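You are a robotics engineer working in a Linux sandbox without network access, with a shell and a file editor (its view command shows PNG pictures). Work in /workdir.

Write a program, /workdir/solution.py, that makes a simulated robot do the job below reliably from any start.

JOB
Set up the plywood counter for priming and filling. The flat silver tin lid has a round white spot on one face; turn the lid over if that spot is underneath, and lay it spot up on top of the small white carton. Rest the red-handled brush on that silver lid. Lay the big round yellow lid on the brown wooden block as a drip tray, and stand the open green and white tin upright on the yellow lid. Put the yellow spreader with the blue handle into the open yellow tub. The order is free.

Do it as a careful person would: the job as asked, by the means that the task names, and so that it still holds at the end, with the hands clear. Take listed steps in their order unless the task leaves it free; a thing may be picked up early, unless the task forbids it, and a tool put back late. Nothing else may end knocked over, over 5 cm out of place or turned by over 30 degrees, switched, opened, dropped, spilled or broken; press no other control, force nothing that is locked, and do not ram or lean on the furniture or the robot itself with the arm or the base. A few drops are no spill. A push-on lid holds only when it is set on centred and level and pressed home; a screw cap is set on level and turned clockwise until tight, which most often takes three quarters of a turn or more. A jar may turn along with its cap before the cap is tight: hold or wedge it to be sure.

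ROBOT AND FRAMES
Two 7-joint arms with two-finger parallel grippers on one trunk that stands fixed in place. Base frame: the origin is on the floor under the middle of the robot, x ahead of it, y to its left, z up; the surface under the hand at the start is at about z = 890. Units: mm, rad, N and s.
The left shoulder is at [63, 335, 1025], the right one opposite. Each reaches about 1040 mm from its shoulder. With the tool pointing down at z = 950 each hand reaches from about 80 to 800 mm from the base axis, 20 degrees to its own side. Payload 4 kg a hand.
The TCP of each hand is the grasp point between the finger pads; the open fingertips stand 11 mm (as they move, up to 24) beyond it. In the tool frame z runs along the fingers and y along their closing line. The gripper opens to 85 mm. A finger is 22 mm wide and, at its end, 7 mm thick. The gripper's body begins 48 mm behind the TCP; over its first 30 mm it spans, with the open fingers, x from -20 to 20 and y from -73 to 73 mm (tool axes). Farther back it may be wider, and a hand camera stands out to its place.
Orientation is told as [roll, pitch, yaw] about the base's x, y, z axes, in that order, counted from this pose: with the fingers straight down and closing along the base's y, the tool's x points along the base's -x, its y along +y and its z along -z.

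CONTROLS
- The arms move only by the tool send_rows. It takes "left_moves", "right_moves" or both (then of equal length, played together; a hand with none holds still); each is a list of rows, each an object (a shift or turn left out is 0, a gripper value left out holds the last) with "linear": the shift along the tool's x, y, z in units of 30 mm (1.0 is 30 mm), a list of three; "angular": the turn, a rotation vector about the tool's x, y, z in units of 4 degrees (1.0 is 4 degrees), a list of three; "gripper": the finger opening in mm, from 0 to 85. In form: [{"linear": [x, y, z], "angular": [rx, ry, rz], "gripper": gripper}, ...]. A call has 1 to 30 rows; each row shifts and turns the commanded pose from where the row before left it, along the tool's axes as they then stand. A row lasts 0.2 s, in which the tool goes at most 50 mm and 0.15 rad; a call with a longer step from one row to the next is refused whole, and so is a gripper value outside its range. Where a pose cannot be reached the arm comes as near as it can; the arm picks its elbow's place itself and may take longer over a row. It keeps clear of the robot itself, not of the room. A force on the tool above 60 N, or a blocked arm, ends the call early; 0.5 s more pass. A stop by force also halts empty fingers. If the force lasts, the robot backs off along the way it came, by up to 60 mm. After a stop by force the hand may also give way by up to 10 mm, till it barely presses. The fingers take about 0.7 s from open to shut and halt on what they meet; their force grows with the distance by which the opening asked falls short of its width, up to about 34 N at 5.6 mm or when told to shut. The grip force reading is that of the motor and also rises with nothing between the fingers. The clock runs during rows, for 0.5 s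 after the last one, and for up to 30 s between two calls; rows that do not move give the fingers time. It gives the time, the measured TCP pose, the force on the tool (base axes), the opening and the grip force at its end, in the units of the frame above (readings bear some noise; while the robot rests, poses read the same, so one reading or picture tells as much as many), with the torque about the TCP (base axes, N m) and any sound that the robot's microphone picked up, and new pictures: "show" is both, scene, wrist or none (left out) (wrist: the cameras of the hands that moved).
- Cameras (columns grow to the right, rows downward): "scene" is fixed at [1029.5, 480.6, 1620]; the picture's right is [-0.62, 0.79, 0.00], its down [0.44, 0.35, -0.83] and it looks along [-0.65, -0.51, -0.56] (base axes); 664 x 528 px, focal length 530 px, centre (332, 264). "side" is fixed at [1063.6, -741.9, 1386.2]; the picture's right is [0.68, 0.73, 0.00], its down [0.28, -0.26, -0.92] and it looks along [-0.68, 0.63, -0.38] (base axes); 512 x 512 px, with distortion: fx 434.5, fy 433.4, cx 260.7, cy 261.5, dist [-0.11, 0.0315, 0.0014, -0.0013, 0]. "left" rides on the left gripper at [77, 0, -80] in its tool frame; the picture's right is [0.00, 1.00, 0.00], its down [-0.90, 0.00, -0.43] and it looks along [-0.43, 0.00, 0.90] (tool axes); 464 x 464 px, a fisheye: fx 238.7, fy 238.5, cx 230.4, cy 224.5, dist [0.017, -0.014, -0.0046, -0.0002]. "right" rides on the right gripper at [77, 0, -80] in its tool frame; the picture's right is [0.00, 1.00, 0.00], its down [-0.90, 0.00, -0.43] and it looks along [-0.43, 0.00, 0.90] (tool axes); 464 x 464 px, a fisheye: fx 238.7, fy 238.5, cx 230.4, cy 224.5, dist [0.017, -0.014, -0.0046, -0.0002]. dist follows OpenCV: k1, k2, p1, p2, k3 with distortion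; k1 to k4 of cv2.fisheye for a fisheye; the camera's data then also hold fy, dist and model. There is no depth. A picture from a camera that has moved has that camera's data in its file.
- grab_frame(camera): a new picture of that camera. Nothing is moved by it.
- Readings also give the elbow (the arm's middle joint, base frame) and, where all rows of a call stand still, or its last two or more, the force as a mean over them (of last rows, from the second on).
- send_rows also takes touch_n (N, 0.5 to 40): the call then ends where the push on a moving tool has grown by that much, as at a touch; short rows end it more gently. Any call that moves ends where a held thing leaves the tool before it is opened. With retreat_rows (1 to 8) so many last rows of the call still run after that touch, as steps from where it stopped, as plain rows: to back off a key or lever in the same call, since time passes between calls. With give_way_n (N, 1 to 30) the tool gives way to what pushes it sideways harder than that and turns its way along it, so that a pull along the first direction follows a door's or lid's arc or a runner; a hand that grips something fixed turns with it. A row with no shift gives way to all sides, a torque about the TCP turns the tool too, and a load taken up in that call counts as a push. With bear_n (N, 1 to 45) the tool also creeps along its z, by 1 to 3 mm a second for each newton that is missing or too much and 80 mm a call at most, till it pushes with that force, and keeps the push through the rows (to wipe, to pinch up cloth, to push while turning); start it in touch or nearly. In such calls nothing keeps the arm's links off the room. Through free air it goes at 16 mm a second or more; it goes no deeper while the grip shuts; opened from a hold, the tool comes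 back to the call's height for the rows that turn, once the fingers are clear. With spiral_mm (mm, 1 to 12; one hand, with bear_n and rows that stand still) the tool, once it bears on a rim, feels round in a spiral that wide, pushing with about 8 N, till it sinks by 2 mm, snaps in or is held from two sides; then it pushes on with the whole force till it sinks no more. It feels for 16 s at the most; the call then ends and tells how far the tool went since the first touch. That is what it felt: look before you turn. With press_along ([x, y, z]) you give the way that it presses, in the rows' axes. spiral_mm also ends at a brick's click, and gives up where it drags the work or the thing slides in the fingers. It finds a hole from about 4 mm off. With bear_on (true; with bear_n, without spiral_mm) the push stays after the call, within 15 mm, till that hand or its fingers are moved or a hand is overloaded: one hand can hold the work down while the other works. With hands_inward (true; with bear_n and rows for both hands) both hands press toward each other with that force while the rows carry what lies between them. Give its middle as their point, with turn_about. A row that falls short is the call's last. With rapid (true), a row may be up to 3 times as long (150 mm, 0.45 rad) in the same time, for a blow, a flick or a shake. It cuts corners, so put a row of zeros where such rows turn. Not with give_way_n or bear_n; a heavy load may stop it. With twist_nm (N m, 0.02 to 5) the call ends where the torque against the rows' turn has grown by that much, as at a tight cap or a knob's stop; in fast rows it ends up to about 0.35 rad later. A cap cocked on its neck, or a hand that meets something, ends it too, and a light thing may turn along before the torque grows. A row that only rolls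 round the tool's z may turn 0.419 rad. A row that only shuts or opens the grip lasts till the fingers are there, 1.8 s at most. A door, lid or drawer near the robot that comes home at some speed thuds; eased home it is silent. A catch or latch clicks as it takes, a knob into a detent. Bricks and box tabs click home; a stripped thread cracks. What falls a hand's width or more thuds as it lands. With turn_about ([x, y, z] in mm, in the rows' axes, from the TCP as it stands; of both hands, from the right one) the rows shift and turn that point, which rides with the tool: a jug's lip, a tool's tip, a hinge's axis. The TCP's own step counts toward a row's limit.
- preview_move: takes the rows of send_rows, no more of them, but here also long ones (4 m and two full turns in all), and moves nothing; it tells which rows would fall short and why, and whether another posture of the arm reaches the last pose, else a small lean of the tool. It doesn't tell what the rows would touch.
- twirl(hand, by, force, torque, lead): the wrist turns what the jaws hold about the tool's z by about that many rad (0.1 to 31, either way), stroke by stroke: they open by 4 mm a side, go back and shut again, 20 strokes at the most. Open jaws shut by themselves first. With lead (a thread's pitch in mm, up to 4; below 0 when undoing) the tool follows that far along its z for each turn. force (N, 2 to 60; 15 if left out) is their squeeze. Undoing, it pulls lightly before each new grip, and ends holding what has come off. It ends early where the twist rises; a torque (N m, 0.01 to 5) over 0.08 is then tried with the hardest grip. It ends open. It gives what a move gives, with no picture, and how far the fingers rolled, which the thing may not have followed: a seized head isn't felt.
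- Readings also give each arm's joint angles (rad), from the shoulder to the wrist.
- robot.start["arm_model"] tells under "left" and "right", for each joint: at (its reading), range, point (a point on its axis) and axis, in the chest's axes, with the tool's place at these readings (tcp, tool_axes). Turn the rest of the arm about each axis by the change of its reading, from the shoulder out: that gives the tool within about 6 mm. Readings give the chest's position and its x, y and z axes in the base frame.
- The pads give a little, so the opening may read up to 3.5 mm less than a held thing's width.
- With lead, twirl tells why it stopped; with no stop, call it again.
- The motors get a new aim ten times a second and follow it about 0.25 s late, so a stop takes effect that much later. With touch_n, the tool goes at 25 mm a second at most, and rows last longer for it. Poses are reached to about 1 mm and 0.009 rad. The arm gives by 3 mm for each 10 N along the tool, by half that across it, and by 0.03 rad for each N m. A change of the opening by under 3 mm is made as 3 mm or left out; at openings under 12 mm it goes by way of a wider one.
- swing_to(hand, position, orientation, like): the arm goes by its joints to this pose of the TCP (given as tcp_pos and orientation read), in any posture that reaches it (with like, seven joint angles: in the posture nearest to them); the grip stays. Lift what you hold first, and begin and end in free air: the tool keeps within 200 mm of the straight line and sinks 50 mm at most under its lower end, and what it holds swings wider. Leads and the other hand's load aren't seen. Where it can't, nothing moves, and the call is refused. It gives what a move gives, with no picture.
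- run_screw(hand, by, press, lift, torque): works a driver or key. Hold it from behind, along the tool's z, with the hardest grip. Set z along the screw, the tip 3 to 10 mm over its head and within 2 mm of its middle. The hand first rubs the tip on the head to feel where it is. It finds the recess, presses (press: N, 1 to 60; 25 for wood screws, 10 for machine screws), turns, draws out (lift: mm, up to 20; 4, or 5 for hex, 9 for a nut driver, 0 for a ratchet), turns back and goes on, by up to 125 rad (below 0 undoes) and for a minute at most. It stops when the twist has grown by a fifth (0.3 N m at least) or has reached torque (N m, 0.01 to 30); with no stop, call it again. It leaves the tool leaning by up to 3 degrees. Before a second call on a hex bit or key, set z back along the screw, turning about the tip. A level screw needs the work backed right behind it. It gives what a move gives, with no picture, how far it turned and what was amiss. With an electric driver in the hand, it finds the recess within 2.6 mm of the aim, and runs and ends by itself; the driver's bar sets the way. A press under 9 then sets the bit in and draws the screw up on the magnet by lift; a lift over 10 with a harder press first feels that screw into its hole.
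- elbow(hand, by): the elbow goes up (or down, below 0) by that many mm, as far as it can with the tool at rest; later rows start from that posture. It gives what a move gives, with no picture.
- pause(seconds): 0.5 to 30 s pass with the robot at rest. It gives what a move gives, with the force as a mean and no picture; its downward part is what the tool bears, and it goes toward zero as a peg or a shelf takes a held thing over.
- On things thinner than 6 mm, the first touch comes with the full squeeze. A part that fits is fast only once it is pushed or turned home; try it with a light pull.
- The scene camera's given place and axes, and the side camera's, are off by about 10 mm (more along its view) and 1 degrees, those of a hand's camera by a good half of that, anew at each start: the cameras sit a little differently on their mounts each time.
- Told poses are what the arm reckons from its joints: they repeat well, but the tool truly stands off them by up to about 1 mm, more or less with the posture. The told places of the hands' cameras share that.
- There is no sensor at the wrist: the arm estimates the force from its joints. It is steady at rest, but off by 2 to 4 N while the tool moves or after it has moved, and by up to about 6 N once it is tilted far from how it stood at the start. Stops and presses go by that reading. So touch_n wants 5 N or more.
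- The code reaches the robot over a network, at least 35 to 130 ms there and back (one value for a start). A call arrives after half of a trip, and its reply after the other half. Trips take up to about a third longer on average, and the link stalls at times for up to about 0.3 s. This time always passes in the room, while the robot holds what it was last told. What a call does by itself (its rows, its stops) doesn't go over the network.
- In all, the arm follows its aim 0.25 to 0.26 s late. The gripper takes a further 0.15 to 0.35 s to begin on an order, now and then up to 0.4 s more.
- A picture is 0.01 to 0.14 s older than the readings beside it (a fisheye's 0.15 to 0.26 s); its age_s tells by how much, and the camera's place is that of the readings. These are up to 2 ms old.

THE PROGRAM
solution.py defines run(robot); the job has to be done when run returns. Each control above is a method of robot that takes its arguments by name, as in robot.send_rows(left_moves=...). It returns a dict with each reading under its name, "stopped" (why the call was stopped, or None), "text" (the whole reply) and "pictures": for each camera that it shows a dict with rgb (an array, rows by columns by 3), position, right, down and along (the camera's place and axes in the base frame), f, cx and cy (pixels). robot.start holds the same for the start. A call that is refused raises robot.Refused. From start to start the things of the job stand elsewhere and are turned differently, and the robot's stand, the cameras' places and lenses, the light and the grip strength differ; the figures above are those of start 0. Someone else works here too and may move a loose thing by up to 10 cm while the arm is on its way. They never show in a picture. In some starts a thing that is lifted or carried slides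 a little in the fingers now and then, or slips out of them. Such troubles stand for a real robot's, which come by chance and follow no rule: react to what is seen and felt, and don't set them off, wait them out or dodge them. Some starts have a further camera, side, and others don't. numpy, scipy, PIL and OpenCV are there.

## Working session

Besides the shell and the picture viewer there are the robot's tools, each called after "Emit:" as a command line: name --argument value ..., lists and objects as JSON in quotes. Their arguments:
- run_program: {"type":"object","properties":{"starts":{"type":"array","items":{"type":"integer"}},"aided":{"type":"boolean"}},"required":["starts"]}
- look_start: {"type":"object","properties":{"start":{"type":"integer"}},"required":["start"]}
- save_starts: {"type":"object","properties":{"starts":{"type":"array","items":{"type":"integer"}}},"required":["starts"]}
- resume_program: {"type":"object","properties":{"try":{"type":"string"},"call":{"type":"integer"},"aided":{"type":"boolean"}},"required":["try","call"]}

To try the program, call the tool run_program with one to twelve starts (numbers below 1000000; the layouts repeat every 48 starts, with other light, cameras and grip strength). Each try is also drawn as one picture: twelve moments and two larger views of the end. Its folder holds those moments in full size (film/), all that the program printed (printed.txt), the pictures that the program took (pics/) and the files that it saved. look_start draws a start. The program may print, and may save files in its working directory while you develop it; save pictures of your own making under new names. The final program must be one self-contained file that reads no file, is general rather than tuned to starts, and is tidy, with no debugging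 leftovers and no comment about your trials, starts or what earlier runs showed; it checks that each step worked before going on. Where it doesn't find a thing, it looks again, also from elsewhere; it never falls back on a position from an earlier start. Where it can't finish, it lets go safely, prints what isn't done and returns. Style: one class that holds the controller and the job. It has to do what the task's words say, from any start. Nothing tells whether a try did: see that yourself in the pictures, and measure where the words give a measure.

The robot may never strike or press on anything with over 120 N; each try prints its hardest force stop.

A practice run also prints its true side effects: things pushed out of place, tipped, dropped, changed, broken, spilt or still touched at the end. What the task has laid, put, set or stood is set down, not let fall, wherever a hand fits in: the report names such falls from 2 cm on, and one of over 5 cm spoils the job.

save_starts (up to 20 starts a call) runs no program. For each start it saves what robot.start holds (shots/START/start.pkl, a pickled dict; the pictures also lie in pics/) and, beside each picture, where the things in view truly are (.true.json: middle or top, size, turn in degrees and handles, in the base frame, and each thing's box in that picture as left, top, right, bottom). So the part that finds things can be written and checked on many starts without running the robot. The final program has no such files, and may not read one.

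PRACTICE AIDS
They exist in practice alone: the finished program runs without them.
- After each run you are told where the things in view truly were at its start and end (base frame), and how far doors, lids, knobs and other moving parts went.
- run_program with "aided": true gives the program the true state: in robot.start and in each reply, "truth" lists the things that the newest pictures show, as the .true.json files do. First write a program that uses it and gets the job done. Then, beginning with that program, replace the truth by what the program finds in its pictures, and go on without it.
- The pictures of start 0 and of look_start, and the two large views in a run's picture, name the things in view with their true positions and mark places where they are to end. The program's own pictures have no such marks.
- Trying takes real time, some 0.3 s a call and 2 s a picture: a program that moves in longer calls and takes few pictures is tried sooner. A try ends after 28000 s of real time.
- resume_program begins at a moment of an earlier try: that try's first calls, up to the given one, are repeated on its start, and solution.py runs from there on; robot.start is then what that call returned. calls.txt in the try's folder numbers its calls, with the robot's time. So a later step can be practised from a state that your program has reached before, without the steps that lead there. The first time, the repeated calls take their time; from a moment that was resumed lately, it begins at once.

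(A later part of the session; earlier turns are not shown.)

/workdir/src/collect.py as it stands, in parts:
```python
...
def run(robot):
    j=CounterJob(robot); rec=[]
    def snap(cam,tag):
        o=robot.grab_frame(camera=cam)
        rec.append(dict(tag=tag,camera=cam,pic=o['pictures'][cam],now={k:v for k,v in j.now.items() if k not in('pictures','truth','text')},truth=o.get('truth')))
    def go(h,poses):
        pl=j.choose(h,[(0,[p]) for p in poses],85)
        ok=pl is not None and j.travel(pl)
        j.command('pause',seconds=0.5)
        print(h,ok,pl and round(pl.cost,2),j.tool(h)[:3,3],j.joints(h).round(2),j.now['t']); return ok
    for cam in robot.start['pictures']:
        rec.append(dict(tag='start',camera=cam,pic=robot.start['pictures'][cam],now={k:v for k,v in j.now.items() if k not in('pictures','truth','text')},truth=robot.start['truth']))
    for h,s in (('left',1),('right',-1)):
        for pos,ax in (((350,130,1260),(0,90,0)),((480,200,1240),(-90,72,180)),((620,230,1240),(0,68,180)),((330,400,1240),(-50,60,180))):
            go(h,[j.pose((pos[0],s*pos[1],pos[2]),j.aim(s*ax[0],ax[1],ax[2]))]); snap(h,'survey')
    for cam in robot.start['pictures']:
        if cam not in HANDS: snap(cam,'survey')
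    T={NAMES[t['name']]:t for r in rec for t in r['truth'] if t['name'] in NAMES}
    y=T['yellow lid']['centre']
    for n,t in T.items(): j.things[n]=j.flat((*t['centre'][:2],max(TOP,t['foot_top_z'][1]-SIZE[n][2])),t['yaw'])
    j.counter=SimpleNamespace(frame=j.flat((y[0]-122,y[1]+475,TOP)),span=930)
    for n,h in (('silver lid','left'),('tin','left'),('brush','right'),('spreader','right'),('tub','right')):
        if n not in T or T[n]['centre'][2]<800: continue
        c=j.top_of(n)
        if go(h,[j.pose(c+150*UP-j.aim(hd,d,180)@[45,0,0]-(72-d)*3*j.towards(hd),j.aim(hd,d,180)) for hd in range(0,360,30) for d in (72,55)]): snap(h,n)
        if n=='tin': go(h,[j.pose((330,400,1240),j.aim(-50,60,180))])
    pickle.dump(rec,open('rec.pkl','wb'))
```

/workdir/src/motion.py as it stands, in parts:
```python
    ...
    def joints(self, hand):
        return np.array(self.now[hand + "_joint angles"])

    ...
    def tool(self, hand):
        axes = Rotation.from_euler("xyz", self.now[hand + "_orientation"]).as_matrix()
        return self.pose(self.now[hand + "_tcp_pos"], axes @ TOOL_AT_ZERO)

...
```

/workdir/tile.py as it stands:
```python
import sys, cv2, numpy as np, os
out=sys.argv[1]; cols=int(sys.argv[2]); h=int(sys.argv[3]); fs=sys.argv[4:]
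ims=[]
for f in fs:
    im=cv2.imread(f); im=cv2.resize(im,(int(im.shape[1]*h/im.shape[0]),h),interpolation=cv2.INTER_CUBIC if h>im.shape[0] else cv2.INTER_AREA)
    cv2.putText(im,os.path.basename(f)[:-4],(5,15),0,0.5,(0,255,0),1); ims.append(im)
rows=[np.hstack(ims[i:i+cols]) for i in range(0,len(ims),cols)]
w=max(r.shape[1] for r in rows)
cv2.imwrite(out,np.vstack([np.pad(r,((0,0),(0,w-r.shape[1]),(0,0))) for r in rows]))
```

Emit:
run_program --starts '[4,9,27,39]' --aided true

```text
start 4: the program ran to its end; ended at 77 s after 58 calls; force stops 0; side effects: none; picture: runs/009_start4/film.png
truly, at the start (base frame, mm): primer tin lid middle [368.0, 94.0, 905.0], turned -35.0 degrees; downlight box middle [444.0, 204.0, 945.0], turned -34.0 degrees; filler tub lid middle [360.0, -51.0, 907.0], turned -90.0 degrees; oak worktop offcut middle [730.0, 60.0, 903.0], turned -2.0 degrees; primer tin middle [827.0, 287.0, 925.0], turned 31.0 degrees; plastic spreader middle [688.0, -133.0, 898.0], turned 27.0 degrees; yellow filler tub middle [568.0, -346.0, 979.0], turned -119.0 degrees; paint brush middle [324.0, -385.0, 896.0], turned 42.0 degrees
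truly, at the end (base frame, mm): primer tin lid middle [368.0, 94.0, 905.0], turned -35.0 degrees; downlight box middle [444.0, 204.0, 945.0], turned -34.0 degrees; filler tub lid middle [360.0, -51.0, 907.0], turned -90.0 degrees; oak worktop offcut middle [730.0, 60.0, 903.0], turned -2.0 degrees; primer tin middle [827.0, 287.0, 925.0], turned 31.0 degrees; plastic spreader middle [688.0, -133.0, 898.0], turned 27.0 degrees; yellow filler tub middle [568.0, -346.0, 979.0], turned -119.0 degrees; paint brush middle [324.0, -385.0, 896.0], turned 42.0 degrees
left False None [ 357.3  116.4 1258.9] [ 0.5   0.2  -0.18  0.95  0.04  2.    2.49] 1.1
left True 2.29 [ 479.9  200.2 1239.8] [-0.25  0.36 -0.6   0.9  -0.1   1.85  1.23] 6.7
left True 0.64 [ 620.5  230.3 1240.2] [ 0.19  0.4  -0.05  0.8   0.1   1.57 -0.21] 12.7
left True 1.06 [ 329.8  400.1 1240. ] [ 0.89 -0.51  0.91  1.51 -0.    1.62  0.89] 18.6
right False None [ 329.1 -182.5 1259.2] [0.5  0.04 0.   1.13 0.   1.97 2.64] 19.7
right True 2.35 [ 479.8 -199.9 1239.8] [-0.26  0.35 -0.61  0.9  -0.1   1.84  1.23] 25.7
right True 0.65 [ 619.6 -230.1 1240.1] [ 0.22  0.4  -0.    0.8   0.09  1.57 -0.2 ] 31.8
right True 1.05 [ 330.2 -400.6 1240.4] [ 0.89 -0.51  0.91  1.51 -0.    1.62  0.9 ] 37.7
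left True 0.52 [ 412.   170.3 1047.9] [ 2.37 -1.06  1.32  1.62  0.49  1.49  1.1 ] 44.4
left True 0.38 [ 751.   330.9 1083.8] [ 2.42 -0.87  1.83  1.13  0.72  1.07  0.2 ] 52.2
left True 1.1 [ 329.8  400.1 1239.5] [ 1.   -0.58  0.88  1.51  0.09  1.62  0.78] 58.5
right True 0.22 [ 302.5 -421.9 1042.3] [ 0.97 -0.56  1.12  2.02  0.22  1.25  1.1 ] 61.8
right True 0.53 [ 650.9 -154.2 1042.1] [ 0.61  0.58  0.68  1.22 -0.53  1.2   0.59] 71.6
right True 0.22 [ 525.4 -346.  1204.1] [ 0.73  0.18  1.01  1.27 -0.24  1.46  0.24] 77.2

start 9: the program ran to its end; ended at 68 s after 51 calls; force stops 0; side effects: none; picture: runs/009_start9/film.png
truly, at the start (base frame, mm): primer tin lid middle [553.0, 262.0, 916.0], turned 115.0 degrees; downlight box middle [461.0, 221.0, 945.0], turned 114.0 degrees; filler tub lid middle [410.0, -100.0, 906.0], turned -90.0 degrees; oak worktop offcut middle [730.0, 130.0, 903.0], turned -28.0 degrees; primer tin middle [639.0, 319.0, 925.0], turned -8.0 degrees; plastic spreader middle [797.0, -292.0, 898.0], turned 152.0 degrees; yellow filler tub middle [581.0, -334.0, 979.0], turned -105.0 degrees; paint brush middle [378.0, -309.0, 896.0], turned 58.0 degrees
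truly, at the end (base frame, mm): primer tin lid middle [553.0, 262.0, 916.0], turned 115.0 degrees; downlight box middle [461.0, 221.0, 945.0], turned 114.0 degrees; filler tub lid middle [410.0, -100.0, 906.0], turned -90.0 degrees; oak worktop offcut middle [730.0, 130.0, 903.0], turned -28.0 degrees; primer tin middle [639.0, 319.0, 925.0], turned -8.0 degrees; plastic spreader middle [797.0, -292.0, 898.0], turned 152.0 degrees; yellow filler tub middle [581.0, -334.0, 979.0], turned -105.0 degrees; paint brush middle [378.0, -309.0, 896.0], turned 58.0 degrees
left False None [ 344.6  152.6 1259.1] [ 0.45  0.12 -0.13  1.04  0.02  1.98  2.57] 1.1
left True 2.31 [ 480.   200.  1240.1] [-0.25  0.36 -0.61  0.9  -0.1   1.85  1.23] 6.9
left True 0.64 [ 620.3  230.5 1239.6] [ 0.2   0.4  -0.03  0.8   0.09  1.57 -0.21] 12.9
left True 1.06 [ 329.9  399.9 1240. ] [ 0.88 -0.51  0.91  1.51 -0.    1.62  0.9 ] 18.8
right False None [ 347.7 -144.8 1258.7] [ 0.51  0.13 -0.08  1.02  0.01  1.98  2.56] 20.0
right True 2.32 [ 480.3 -199.9 1240. ] [-0.25  0.36 -0.6   0.9  -0.1   1.85  1.23] 25.7
right True 0.64 [ 619.8 -230.3 1240.4] [ 0.21  0.4  -0.02  0.8   0.09  1.57 -0.21] 31.8
right True 1.05 [ 330.  -400.  1240.3] [ 0.89 -0.52  0.9   1.51 -0.    1.62  0.89] 37.7
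left True 0.3 [ 516.   283.1 1080.1] [ 0.85  0.23  1.07  1.65 -0.44  1.17  0.84] 41.8
left True 0.18 [ 596.3  318.6 1096.5] [ 0.72  0.44  1.11  1.39 -0.51  1.26  0.39] 45.1
left True 0.85 [ 330.1  399.7 1240.2] [ 0.89 -0.51  0.91  1.51 -0.01  1.62  0.9 ] 49.5
right True 0.25 [ 356.5 -346.3 1042.4] [ 1.12 -0.35  1.15  2.01  0.05  1.12  1.07] 52.8
right True 0.65 [ 754.3 -291.8 1042.1] [ 0.33  0.8   0.74  0.83 -0.56  1.34  0.19] 61.2
right True 0.26 [ 538.1 -333.8 1204. ] [ 0.64  0.21  0.87  1.23 -0.22  1.46  0.19] 68.2

start 27: the program ran to its end; ended at 73 s after 53 calls; force stops 0; side effects: none; picture: runs/009_start27/film.png
truly, at the start (base frame, mm): primer tin lid middle [766.0, 28.0, 911.0], turned 87.0 degrees; downlight box middle [631.0, 41.0, 945.0], turned 86.0 degrees; filler tub lid middle [460.0, -50.0, 906.0], turned -90.0 degrees; oak worktop offcut middle [896.0, 65.0, 903.0], turned -171.0 degrees; primer tin middle [730.0, 260.0, 925.0], turned -145.0 degrees; plastic spreader middle [812.0, -167.0, 898.0], turned 24.0 degrees; yellow filler tub middle [632.0, -339.0, 979.0], turned 88.0 degrees; paint brush middle [425.0, -321.0, 896.0], turned -85.0 degrees
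truly, at the end (base frame, mm): primer tin lid middle [766.0, 28.0, 911.0], turned 87.0 degrees; downlight box middle [631.0, 41.0, 945.0], turned 86.0 degrees; filler tub lid middle [460.0, -50.0, 906.0], turned -90.0 degrees; oak worktop offcut middle [896.0, 65.0, 903.0], turned -171.0 degrees; primer tin middle [730.0, 260.0, 925.0], turned -145.0 degrees; plastic spreader middle [812.0, -167.0, 898.0], turned 24.0 degrees; yellow filler tub middle [632.0, -339.0, 979.0], turned 88.0 degrees; paint brush middle [425.0, -321.0, 896.0], turned -85.0 degrees
truly, parts that move: peninsula top drawer slides from 0 (shut) to 410 (open) mm: 0 at the start, 0 to 0 on the way, 0 at the end
left False None [ 345.7  148.3 1258.2] [ 0.41  0.13 -0.19  1.03  0.03  1.98  2.55] 1.1
left True 2.29 [ 479.8  200.  1239.9] [-0.25  0.35 -0.59  0.9  -0.11  1.85  1.23] 6.8
left True 0.64 [ 619.8  230.2 1240.1] [ 0.2   0.4  -0.03  0.8   0.09  1.57 -0.21] 12.8
left True 1.06 [ 330.2  399.8 1240. ] [ 0.89 -0.51  0.91  1.51 -0.    1.62  0.9 ] 18.6
right False None [ 344.8 -150.5 1258.9] [ 0.47  0.12 -0.1   1.04  0.01  1.98  2.57] 19.7
right True 2.31 [ 479.9 -199.9 1239.7] [-0.25  0.35 -0.6   0.91 -0.11  1.84  1.23] 25.4
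right True 0.64 [ 619.8 -230.4 1239.6] [ 0.2   0.39 -0.02  0.81  0.09  1.56 -0.2 ] 31.4
right True 1.05 [ 329.8 -399.9 1240.5] [ 0.89 -0.51  0.91  1.51 -0.    1.62  0.9 ] 37.2
left True 0.47 [ 690.    72.5 1059.7] [ 0.65  0.53  0.53  1.35 -0.59  0.79  0.57] 42.7
left True 0.21 [ 642.4  260.3 1084.1] [ 0.78  0.32  0.84  1.63 -0.33  0.7   0.14] 45.9
left True 0.91 [ 330.1  400.4 1240.5] [ 0.88 -0.5   0.91  1.51 -0.01  1.62  0.91] 50.4
right True 0.31 [ 381.7 -397.  1030.5] [ 1.3  -0.83  1.3   2.01  0.3   1.07  0.97] 53.9
right True 0.82 [ 723.5 -166.1 1031.3] [ 0.84  0.66  0.93  1.39 -0.61  0.74  0.14] 62.8
right True 0.31 [ 589.3 -338.6 1203.8] [ 0.51  0.37  0.9   1.05 -0.38  1.54  0.27] 72.6

start 39: the program ran to its end; ended at 71 s after 57 calls; force stops 0; side effects: none; picture: runs/009_start39/film.png
truly, at the start (base frame, mm): primer tin lid middle [574.0, 308.0, 919.0], turned 55.0 degrees; downlight box middle [485.0, 350.0, 945.0], turned 61.0 degrees; filler tub lid middle [460.0, -50.0, 906.0], turned -90.0 degrees; oak worktop offcut middle [856.0, 63.0, 903.0], turned -122.0 degrees; primer tin middle [670.0, 268.0, 925.0], turned 78.0 degrees; plastic spreader middle [710.0, -173.0, 898.0], turned -12.0 degrees; yellow filler tub middle [603.0, -348.0, 979.0], turned 95.0 degrees; paint brush middle [421.0, -347.0, 896.0], turned -117.0 degrees
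truly, at the end (base frame, mm): primer tin lid middle [574.0, 308.0, 919.0], turned 55.0 degrees; downlight box middle [485.0, 350.0, 945.0], turned 61.0 degrees; filler tub lid middle [460.0, -50.0, 906.0], turned -90.0 degrees; oak worktop offcut middle [856.0, 63.0, 903.0], turned -122.0 degrees; primer tin middle [670.0, 268.0, 925.0], turned 78.0 degrees; plastic spreader middle [710.0, -173.0, 898.0], turned -12.0 degrees; yellow filler tub middle [603.0, -348.0, 979.0], turned 95.0 degrees; paint brush middle [421.0, -347.0, 896.0], turned -117.0 degrees
truly, parts that move: peninsula top drawer slides from 0 (shut) to 410 (open) mm: 0 at the start, 0 to 0 on the way, 0 at the end
left False None [ 338.5  163.8 1259.3] [ 0.43  0.09 -0.12  1.08  0.01  1.98  2.6 ] 1.1
left True 2.31 [ 480.   200.4 1240. ] [-0.25  0.35 -0.59  0.9  -0.11  1.84  1.23] 6.8
left True 0.64 [ 620.4  230.2 1240.1] [ 0.2   0.4  -0.04  0.8   0.1   1.57 -0.22] 12.8
left True 1.06 [ 329.8  400.  1239.6] [ 0.88 -0.51  0.91  1.51 -0.    1.62  0.89] 18.5
right False None [ 351.3 -134.2 1259.2] [ 0.56  0.15 -0.04  1.    0.01  1.99  2.55] 19.6
right True 2.32 [ 479.4 -199.9 1240.3] [-0.25  0.35 -0.6   0.9  -0.11  1.84  1.24] 25.3
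right True 0.64 [ 619.9 -230.2 1239.7] [ 0.21  0.39 -0.02  0.81  0.09  1.56 -0.21] 31.2
right True 1.05 [ 330.4 -400.2 1240.1] [ 0.89 -0.51  0.91  1.51 -0.    1.62  0.9 ] 37.0
left True 0.34 [ 536.5  329.6 1087.1] [ 0.75  0.35  1.24  1.57 -0.61  1.31  1.08] 41.1
left True 0.15 [ 593.8  312.  1084.5] [ 0.61  0.3   1.06  1.7  -0.88  1.04  1.27] 43.8
left True 0.9 [ 330.3  399.8 1240.3] [ 0.76 -0.44  0.92  1.51 -0.09  1.62  1.01] 48.8
right True 0.3 [ 399.2 -384.  1042.2] [ 1.49 -0.57  1.37  1.88  0.32  1.2   0.86] 52.1
right True 0.64 [ 672.4 -194.3 1042.1] [ 0.58  0.65  0.84  1.17 -0.68  1.28  0.74] 62.4
right True 0.21 [ 559.9 -348.2 1203.8] [ 0.65  0.31  1.08  1.16 -0.39  1.52  0.33] 70.5
```

```bash
cd /workdir && ls runs/009_start9 runs/009_start9/pics | head -60 && P=runs/009_start9/pics && python tile.py v/a.png 4 420 $(ls $P/*.png | tail -n +3)
```

```text
runs/009_start9:
calls.txt
film
film.png
pics
printed.txt
rec.pkl
solution.py

runs/009_start9/pics:
000_left.json
000_left.png
000_right.json
000_right.png
000_scene.json
000_scene.png
000_side.json
000_side.png
002_left.json
002_left.png
006_left.json
006_left.png
010_left.json
010_left.png
015_left.json
015_left.png
017_right.json
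017_right.png
021_right.json
021_right.png
025_right.json
025_right.png
030_right.json
030_right.png
031_scene.json
031_scene.png
032_side.json
032_side.png
035_left.json
035_left.png
039_left.json
039_left.png
045_right.json
045_right.png
053_right.json
053_right.png
062_right.json
062_right.png
```

View /workdir/v/a.png

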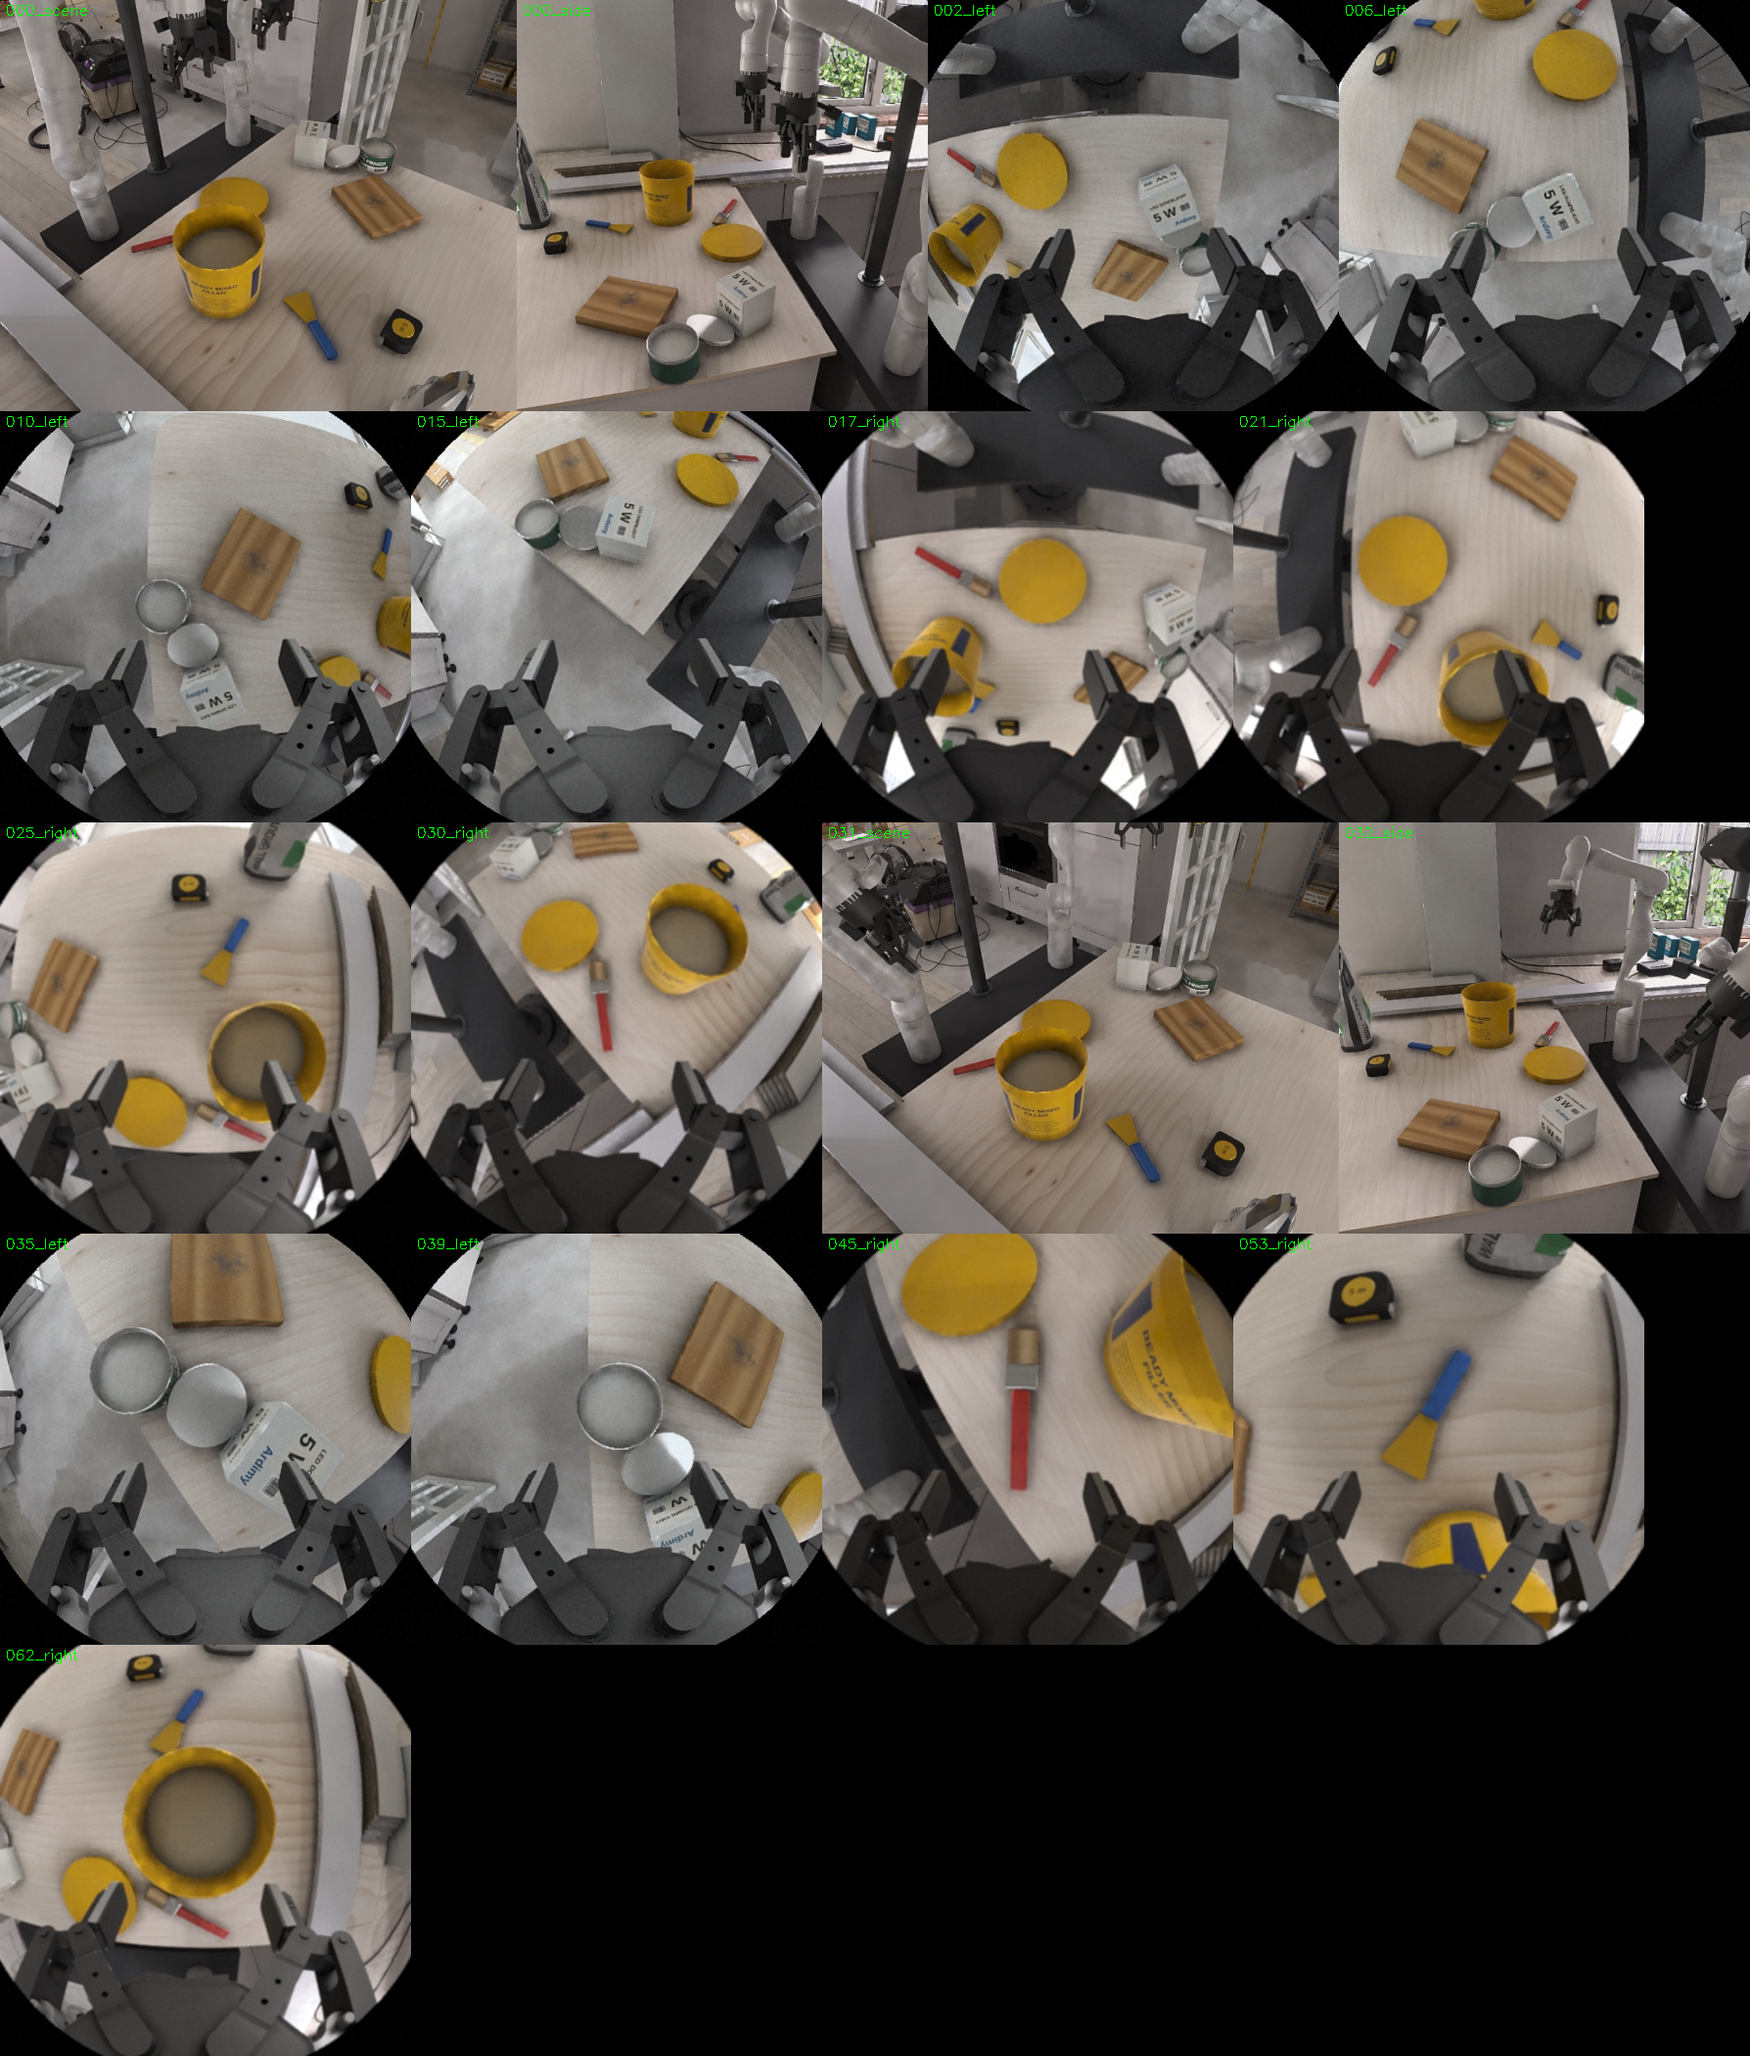

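```bash
cd /workdir && python - <<'E'
s=open('src/collect.py').read()
s=s.replace("        print(h,ok,pl and round(pl.cost,2),j.tool(h)[:3,3],j.joints(h).round(2),j.now['t']); return ok","        return ok")
s=s.replace("(('silver lid','left'),('tin','left'),('brush','right'),('spreader','right'),('tub','right'))","(('silver lid','left'),)")
open('src/collect.py','w').write(s)
E
cat src/head.py <(echo) src/motion.py src/collect.py > solution.py
```

```text
(no output)
```

Emit:
run_program --starts '[0,1,2,3,7,8,11,12,13,14,15,16]' --aided true

```text
start 0: the program ran to its end; ended at 43 s after 29 calls; force stops 0; side effects: none; picture: runs/010_start0/film.png
truly, at the start (base frame, mm): primer tin lid middle [360.0, 173.0, 894.0], turned -12.0 degrees; downlight box middle [390.0, 318.0, 945.0], turned -12.0 degrees; filler tub lid middle [310.0, -100.0, 906.0], turned -90.0 degrees; oak worktop offcut middle [579.0, -48.0, 903.0], turned 100.0 degrees; primer tin middle [628.0, 254.0, 925.0], turned -137.0 degrees; plastic spreader middle [673.0, -356.0, 898.0], turned 177.0 degrees; yellow filler tub middle [457.0, -387.0, 979.0], turned -75.0 degrees; paint brush middle [282.0, -430.0, 896.0], turned 101.0 degrees
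truly, at the end (base frame, mm): primer tin lid middle [360.0, 173.0, 894.0], turned -12.0 degrees; downlight box middle [390.0, 318.0, 945.0], turned -12.0 degrees; filler tub lid middle [310.0, -100.0, 906.0], turned -90.0 degrees; oak worktop offcut middle [579.0, -48.0, 903.0], turned 100.0 degrees; primer tin middle [628.0, 254.0, 925.0], turned -137.0 degrees; plastic spreader middle [673.0, -356.0, 898.0], turned 177.0 degrees; yellow filler tub middle [457.0, -387.0, 979.0], turned -75.0 degrees; paint brush middle [282.0, -430.0, 896.0], turned 101.0 degrees

start 1: the program ran to its end; ended at 44 s after 30 calls; force stops 0; side effects: none; picture: runs/010_start1/film.png
truly, at the start (base frame, mm): primer tin lid middle [532.0, 98.0, 894.0], turned 25.0 degrees; downlight box middle [474.0, 219.0, 945.0], turned 25.0 degrees; filler tub lid middle [410.0, -100.0, 906.0], turned -90.0 degrees; oak worktop offcut middle [791.0, -7.0, 903.0], turned -151.0 degrees; primer tin middle [808.0, 249.0, 925.0], turned 179.0 degrees; plastic spreader middle [717.0, -209.0, 898.0], turned 5.0 degrees; yellow filler tub middle [750.0, -433.0, 979.0], turned -26.0 degrees; paint brush middle [488.0, -402.0, 896.0], turned 3.0 degrees
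truly, at the end (base frame, mm): primer tin lid middle [532.0, 98.0, 894.0], turned 25.0 degrees; downlight box middle [447.0, 264.0, 945.0], turned 24.0 degrees; filler tub lid middle [410.0, -100.0, 906.0], turned -90.0 degrees; oak worktop offcut middle [791.0, -7.0, 903.0], turned -151.0 degrees; primer tin middle [808.0, 249.0, 925.0], turned 179.0 degrees; plastic spreader middle [717.0, -209.0, 898.0], turned 5.0 degrees; yellow filler tub middle [750.0, -433.0, 979.0], turned -26.0 degrees; paint brush middle [488.0, -402.0, 896.0], turned 3.0 degrees

start 2: the program ran to its end; ended at 41 s after 29 calls; force stops 0; side effects: none; picture: runs/010_start2/film.png
truly, at the start (base frame, mm): primer tin lid middle [539.0, 226.0, 894.0], turned 59.0 degrees; downlight box middle [425.0, 296.0, 945.0], turned 58.0 degrees; filler tub lid middle [460.0, -50.0, 906.0], turned -90.0 degrees; oak worktop offcut middle [732.0, 55.0, 903.0], turned -174.0 degrees; primer tin middle [808.0, 265.0, 925.0], turned -140.0 degrees; plastic spreader middle [749.0, -144.0, 898.0], turned -162.0 degrees; yellow filler tub middle [723.0, -341.0, 979.0], turned -99.0 degrees; paint brush middle [454.0, -378.0, 896.0], turned 105.0 degrees
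truly, at the end (base frame, mm): primer tin lid middle [539.0, 226.0, 894.0], turned 59.0 degrees; downlight box middle [461.0, 353.0, 945.0], turned 59.0 degrees; filler tub lid middle [460.0, -50.0, 906.0], turned -90.0 degrees; oak worktop offcut middle [732.0, 55.0, 903.0], turned -174.0 degrees; primer tin middle [808.0, 265.0, 925.0], turned -140.0 degrees; plastic spreader middle [749.0, -144.0, 898.0], turned -162.0 degrees; yellow filler tub middle [723.0, -341.0, 979.0], turned -99.0 degrees; paint brush middle [454.0, -378.0, 896.0], turned 105.0 degrees; peninsula top drawer middle [566.0, -25.0, 788.0], slid to 0.0 (shut 0.0, open 410.0)
truly, parts that move: peninsula top drawer slides from 0 (shut) to 410 (open) mm: 0 at the start, 0 to 0 on the way, 0 at the end

start 3: the program ran to its end; ended at 43 s after 30 calls; force stops 0; side effects: none; picture: runs/010_start3/film.png
truly, at the start (base frame, mm): primer tin lid middle [623.0, 229.0, 894.0], turned 77.0 degrees; downlight box middle [496.0, 234.0, 945.0], turned 82.0 degrees; filler tub lid middle [410.0, -50.0, 906.0], turned -90.0 degrees; oak worktop offcut middle [742.0, 121.0, 903.0], turned 131.0 degrees; primer tin middle [812.0, 356.0, 925.0], turned 87.0 degrees; plastic spreader middle [676.0, -122.0, 898.0], turned 115.0 degrees; yellow filler tub middle [697.0, -366.0, 979.0], turned -75.0 degrees; paint brush middle [517.0, -287.0, 896.0], turned 87.0 degrees
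truly, at the end (base frame, mm): primer tin lid middle [623.0, 229.0, 894.0], turned 77.0 degrees; downlight box middle [496.0, 234.0, 945.0], turned 82.0 degrees; filler tub lid middle [410.0, -50.0, 906.0], turned -90.0 degrees; oak worktop offcut middle [742.0, 121.0, 903.0], turned 131.0 degrees; primer tin middle [812.0, 356.0, 925.0], turned 87.0 degrees; plastic spreader middle [676.0, -122.0, 898.0], turned 115.0 degrees; yellow filler tub middle [697.0, -366.0, 979.0], turned -75.0 degrees; paint brush middle [517.0, -287.0, 896.0], turned 87.0 degrees

start 7: the program ran to its end; ended at 42 s after 29 calls; force stops 0; side effects: none; picture: runs/010_start7/film.png
truly, at the start (base frame, mm): primer tin lid middle [515.0, 203.0, 894.0], turned 19.0 degrees; downlight box middle [471.0, 329.0, 945.0], turned 19.0 degrees; filler tub lid middle [510.0, -50.0, 906.0], turned -90.0 degrees; oak worktop offcut middle [790.0, 6.0, 903.0], turned -93.0 degrees; primer tin middle [804.0, 353.0, 925.0], turned -164.0 degrees; plastic spreader middle [712.0, -170.0, 898.0], turned 0.0 degrees; yellow filler tub middle [706.0, -347.0, 979.0], turned -52.0 degrees; paint brush middle [452.0, -352.0, 896.0], turned 137.0 degrees
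truly, at the end (base frame, mm): primer tin lid middle [515.0, 203.0, 894.0], turned 19.0 degrees; downlight box middle [471.0, 329.0, 945.0], turned 19.0 degrees; filler tub lid middle [510.0, -50.0, 906.0], turned -90.0 degrees; oak worktop offcut middle [790.0, 6.0, 903.0], turned -93.0 degrees; primer tin middle [804.0, 353.0, 925.0], turned -164.0 degrees; plastic spreader middle [712.0, -170.0, 898.0], turned 0.0 degrees; yellow filler tub middle [706.0, -347.0, 979.0], turned -52.0 degrees; paint brush middle [452.0, -352.0, 896.0], turned 137.0 degrees; peninsula top drawer middle [616.0, -25.0, 788.0], slid to 0.0 (shut 0.0, open 410.0)
truly, parts that move: peninsula top drawer slides from 0 (shut) to 410 (open) mm: 0 at the start, 0 to 0 on the way, 0 at the end

start 8: the program ran to its end; ended at 53 s after 31 calls; force stops 0; side effects: none; picture: runs/010_start8/film.png
truly, at the start (base frame, mm): primer tin lid middle [867.0, 148.0, 894.0], turned 92.0 degrees; downlight box middle [733.0, 144.0, 945.0], turned 92.0 degrees; filler tub lid middle [410.0, -100.0, 906.0], turned -90.0 degrees; oak worktop offcut middle [777.0, -13.0, 903.0], turned 4.0 degrees; primer tin middle [645.0, 318.0, 925.0], turned 105.0 degrees; plastic spreader middle [660.0, -184.0, 898.0], turned 12.0 degrees; yellow filler tub middle [603.0, -377.0, 979.0], turned 8.0 degrees; paint brush middle [374.0, -419.0, 896.0], turned 56.0 degrees
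truly, at the end (base frame, mm): primer tin lid middle [867.0, 148.0, 894.0], turned 92.0 degrees; downlight box middle [733.0, 144.0, 945.0], turned 92.0 degrees; filler tub lid middle [410.0, -100.0, 906.0], turned -90.0 degrees; oak worktop offcut middle [777.0, -13.0, 903.0], turned 4.0 degrees; primer tin middle [645.0, 318.0, 925.0], turned 105.0 degrees; plastic spreader middle [660.0, -184.0, 898.0], turned 12.0 degrees; yellow filler tub middle [603.0, -377.0, 979.0], turned 8.0 degrees; paint brush middle [374.0, -419.0, 896.0], turned 56.0 degrees; tape measure middle [950.0, -203.0, 907.0], turned -90.0 degrees

start 11: the program ran to its end; ended at 41 s after 29 calls; force stops 0; side effects: none; picture: runs/010_start11/film.png
truly, at the start (base frame, mm): primer tin lid middle [390.0, 309.0, 894.0], turned -70.0 degrees; downlight box middle [513.0, 355.0, 945.0], turned -70.0 degrees; filler tub lid middle [460.0, -50.0, 906.0], turned -90.0 degrees; oak worktop offcut middle [692.0, -20.0, 903.0], turned -2.0 degrees; primer tin middle [667.0, 352.0, 925.0], turned 18.0 degrees; plastic spreader middle [867.0, -207.0, 898.0], turned 155.0 degrees; yellow filler tub middle [624.0, -322.0, 979.0], turned 15.0 degrees; paint brush middle [415.0, -320.0, 896.0], turned -115.0 degrees
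truly, at the end (base frame, mm): primer tin lid middle [390.0, 309.0, 894.0], turned -70.0 degrees; downlight box middle [513.0, 355.0, 945.0], turned -70.0 degrees; filler tub lid middle [460.0, -50.0, 906.0], turned -90.0 degrees; oak worktop offcut middle [692.0, -20.0, 903.0], turned -2.0 degrees; primer tin middle [667.0, 352.0, 925.0], turned 18.0 degrees; plastic spreader middle [867.0, -207.0, 898.0], turned 155.0 degrees; yellow filler tub middle [624.0, -322.0, 979.0], turned 15.0 degrees; paint brush middle [415.0, -320.0, 896.0], turned -115.0 degrees

start 12: the program ran to its end; ended at 43 s after 30 calls; force stops 0; side effects: none; picture: runs/010_start12/film.png
truly, at the start (base frame, mm): primer tin lid middle [541.0, 335.0, 894.0], turned 138.0 degrees; downlight box middle [451.0, 236.0, 945.0], turned 138.0 degrees; filler tub lid middle [460.0, -50.0, 906.0], turned -90.0 degrees; oak worktop offcut middle [721.0, 119.0, 903.0], turned -51.0 degrees; primer tin middle [941.0, 326.0, 925.0], turned -118.0 degrees; plastic spreader middle [731.0, -151.0, 898.0], turned -77.0 degrees; yellow filler tub middle [635.0, -356.0, 979.0], turned -96.0 degrees; paint brush middle [437.0, -265.0, 896.0], turned 57.0 degrees
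truly, at the end (base frame, mm): primer tin lid middle [541.0, 335.0, 894.0], turned 138.0 degrees; downlight box middle [451.0, 236.0, 945.0], turned 138.0 degrees; filler tub lid middle [460.0, -50.0, 906.0], turned -90.0 degrees; oak worktop offcut middle [721.0, 119.0, 903.0], turned -51.0 degrees; primer tin middle [941.0, 326.0, 925.0], turned -118.0 degrees; plastic spreader middle [731.0, -151.0, 898.0], turned -77.0 degrees; yellow filler tub middle [635.0, -356.0, 979.0], turned -96.0 degrees; paint brush middle [437.0, -265.0, 896.0], turned 57.0 degrees

start 13: the program ran to its end; ended at 46 s after 30 calls; force stops 0; side effects: none; picture: runs/010_start13/film.png
truly, at the start (base frame, mm): primer tin lid middle [794.0, -40.0, 894.0], turned 112.0 degrees; downlight box middle [668.0, -1.0, 945.0], turned 83.0 degrees; filler tub lid middle [460.0, -50.0, 906.0], turned -90.0 degrees; oak worktop offcut middle [889.0, 79.0, 903.0], turned -25.0 degrees; primer tin middle [758.0, 302.0, 925.0], turned -62.0 degrees; plastic spreader middle [806.0, -295.0, 898.0], turned 8.0 degrees; yellow filler tub middle [610.0, -378.0, 979.0], turned -90.0 degrees; paint brush middle [426.0, -313.0, 896.0], turned -77.0 degrees
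truly, at the end (base frame, mm): primer tin lid middle [794.0, -40.0, 894.0], turned 112.0 degrees; downlight box middle [668.0, -1.0, 945.0], turned 83.0 degrees; filler tub lid middle [460.0, -50.0, 906.0], turned -90.0 degrees; oak worktop offcut middle [889.0, 79.0, 903.0], turned -25.0 degrees; primer tin middle [758.0, 302.0, 925.0], turned -62.0 degrees; plastic spreader middle [806.0, -295.0, 898.0], turned 8.0 degrees; yellow filler tub middle [610.0, -378.0, 979.0], turned -90.0 degrees; paint brush middle [426.0, -313.0, 896.0], turned -77.0 degrees; peninsula top drawer middle [566.0, -25.0, 788.0], slid to 0.0 (shut 0.0, open 410.0); tape measure middle [1000.0, -153.0, 907.0], turned -90.0 degrees
truly, parts that move: peninsula top drawer slides from 0 (shut) to 410 (open) mm: 0 at the start, 0 to 0 on the way, 0 at the end

start 14: the program ran to its end; ended at 42 s after 29 calls; force stops 0; side effects: none; picture: runs/010_start14/film.png
truly, at the start (base frame, mm): primer tin lid middle [536.0, 314.0, 894.0], turned 131.0 degrees; downlight box middle [435.0, 226.0, 945.0], turned 131.0 degrees; filler tub lid middle [410.0, -100.0, 906.0], turned -90.0 degrees; oak worktop offcut middle [816.0, 17.0, 903.0], turned 47.0 degrees; primer tin middle [726.0, 237.0, 925.0], turned -42.0 degrees; plastic spreader middle [615.0, -95.0, 898.0], turned -91.0 degrees; yellow filler tub middle [678.0, -333.0, 979.0], turned 150.0 degrees; paint brush middle [364.0, -323.0, 896.0], turned 72.0 degrees
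truly, at the end (base frame, mm): primer tin lid middle [536.0, 314.0, 894.0], turned 131.0 degrees; downlight box middle [435.0, 226.0, 945.0], turned 131.0 degrees; filler tub lid middle [410.0, -100.0, 906.0], turned -90.0 degrees; oak worktop offcut middle [816.0, 17.0, 903.0], turned 47.0 degrees; primer tin middle [726.0, 237.0, 925.0], turned -42.0 degrees; plastic spreader middle [615.0, -95.0, 898.0], turned -91.0 degrees; yellow filler tub middle [678.0, -333.0, 979.0], turned 150.0 degrees; paint brush middle [364.0, -323.0, 896.0], turned 72.0 degrees

start 15: the program ran to its end; ended at 44 s after 30 calls; force stops 0; side effects: none; picture: runs/010_start15/film.png
truly, at the start (base frame, mm): primer tin lid middle [634.0, 189.0, 894.0], turned -142.0 degrees; downlight box middle [717.0, 84.0, 945.0], turned -142.0 degrees; filler tub lid middle [510.0, -50.0, 906.0], turned -90.0 degrees; oak worktop offcut middle [984.0, 121.0, 903.0], turned -5.0 degrees; primer tin middle [841.0, 344.0, 925.0], turned 52.0 degrees; plastic spreader middle [930.0, -84.0, 898.0], turned -100.0 degrees; yellow filler tub middle [731.0, -366.0, 979.0], turned 97.0 degrees; paint brush middle [494.0, -330.0, 896.0], turned -117.0 degrees
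truly, at the end (base frame, mm): primer tin lid middle [634.0, 189.0, 894.0], turned -142.0 degrees; downlight box middle [717.0, 84.0, 945.0], turned -142.0 degrees; filler tub lid middle [510.0, -50.0, 906.0], turned -90.0 degrees; oak worktop offcut middle [984.0, 121.0, 903.0], turned -5.0 degrees; primer tin middle [841.0, 344.0, 925.0], turned 52.0 degrees; plastic spreader middle [930.0, -84.0, 898.0], turned -100.0 degrees; yellow filler tub middle [731.0, -366.0, 979.0], turned 97.0 degrees; paint brush middle [494.0, -330.0, 896.0], turned -117.0 degrees; peninsula top drawer middle [616.0, -25.0, 788.0], slid to 0.0 (shut 0.0, open 410.0)
truly, parts that move: peninsula top drawer slides from 0 (shut) to 410 (open) mm: 0 at the start, 0 to 0 on the way, 0 at the end

start 16: the program ran to its end; ended at 51 s after 38 calls; force stops 0; side effects: none; picture: runs/010_start16/film.png
truly, at the start (base frame, mm): primer tin lid middle [62.0, 210.0, 50.0], turned -60.0 degrees; downlight box middle [456.0, 80.0, 945.0], turned -121.0 degrees; filler tub lid middle [460.0, -100.0, 906.0], turned -90.0 degrees; oak worktop offcut middle [768.0, 12.0, 903.0], turned 19.0 degrees; primer tin middle [556.0, 286.0, 925.0], turned -135.0 degrees; plastic spreader middle [722.0, -219.0, 898.0], turned -5.0 degrees; yellow filler tub middle [668.0, -402.0, 979.0], turned 70.0 degrees; paint brush middle [410.0, -373.0, 896.0], turned -55.0 degrees
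truly, at the end (base frame, mm): primer tin lid middle [62.0, 210.0, 50.0], turned -60.0 degrees; downlight box middle [456.0, 80.0, 945.0], turned -121.0 degrees; filler tub lid middle [460.0, -100.0, 906.0], turned -90.0 degrees; oak worktop offcut middle [768.0, 12.0, 903.0], turned 19.0 degrees; primer tin middle [556.0, 286.0, 925.0], turned -135.0 degrees; plastic spreader middle [722.0, -219.0, 898.0], turned -5.0 degrees; yellow filler tub middle [668.0, -402.0, 979.0], turned 70.0 degrees; paint brush middle [410.0, -373.0, 896.0], turned -55.0 degrees
```

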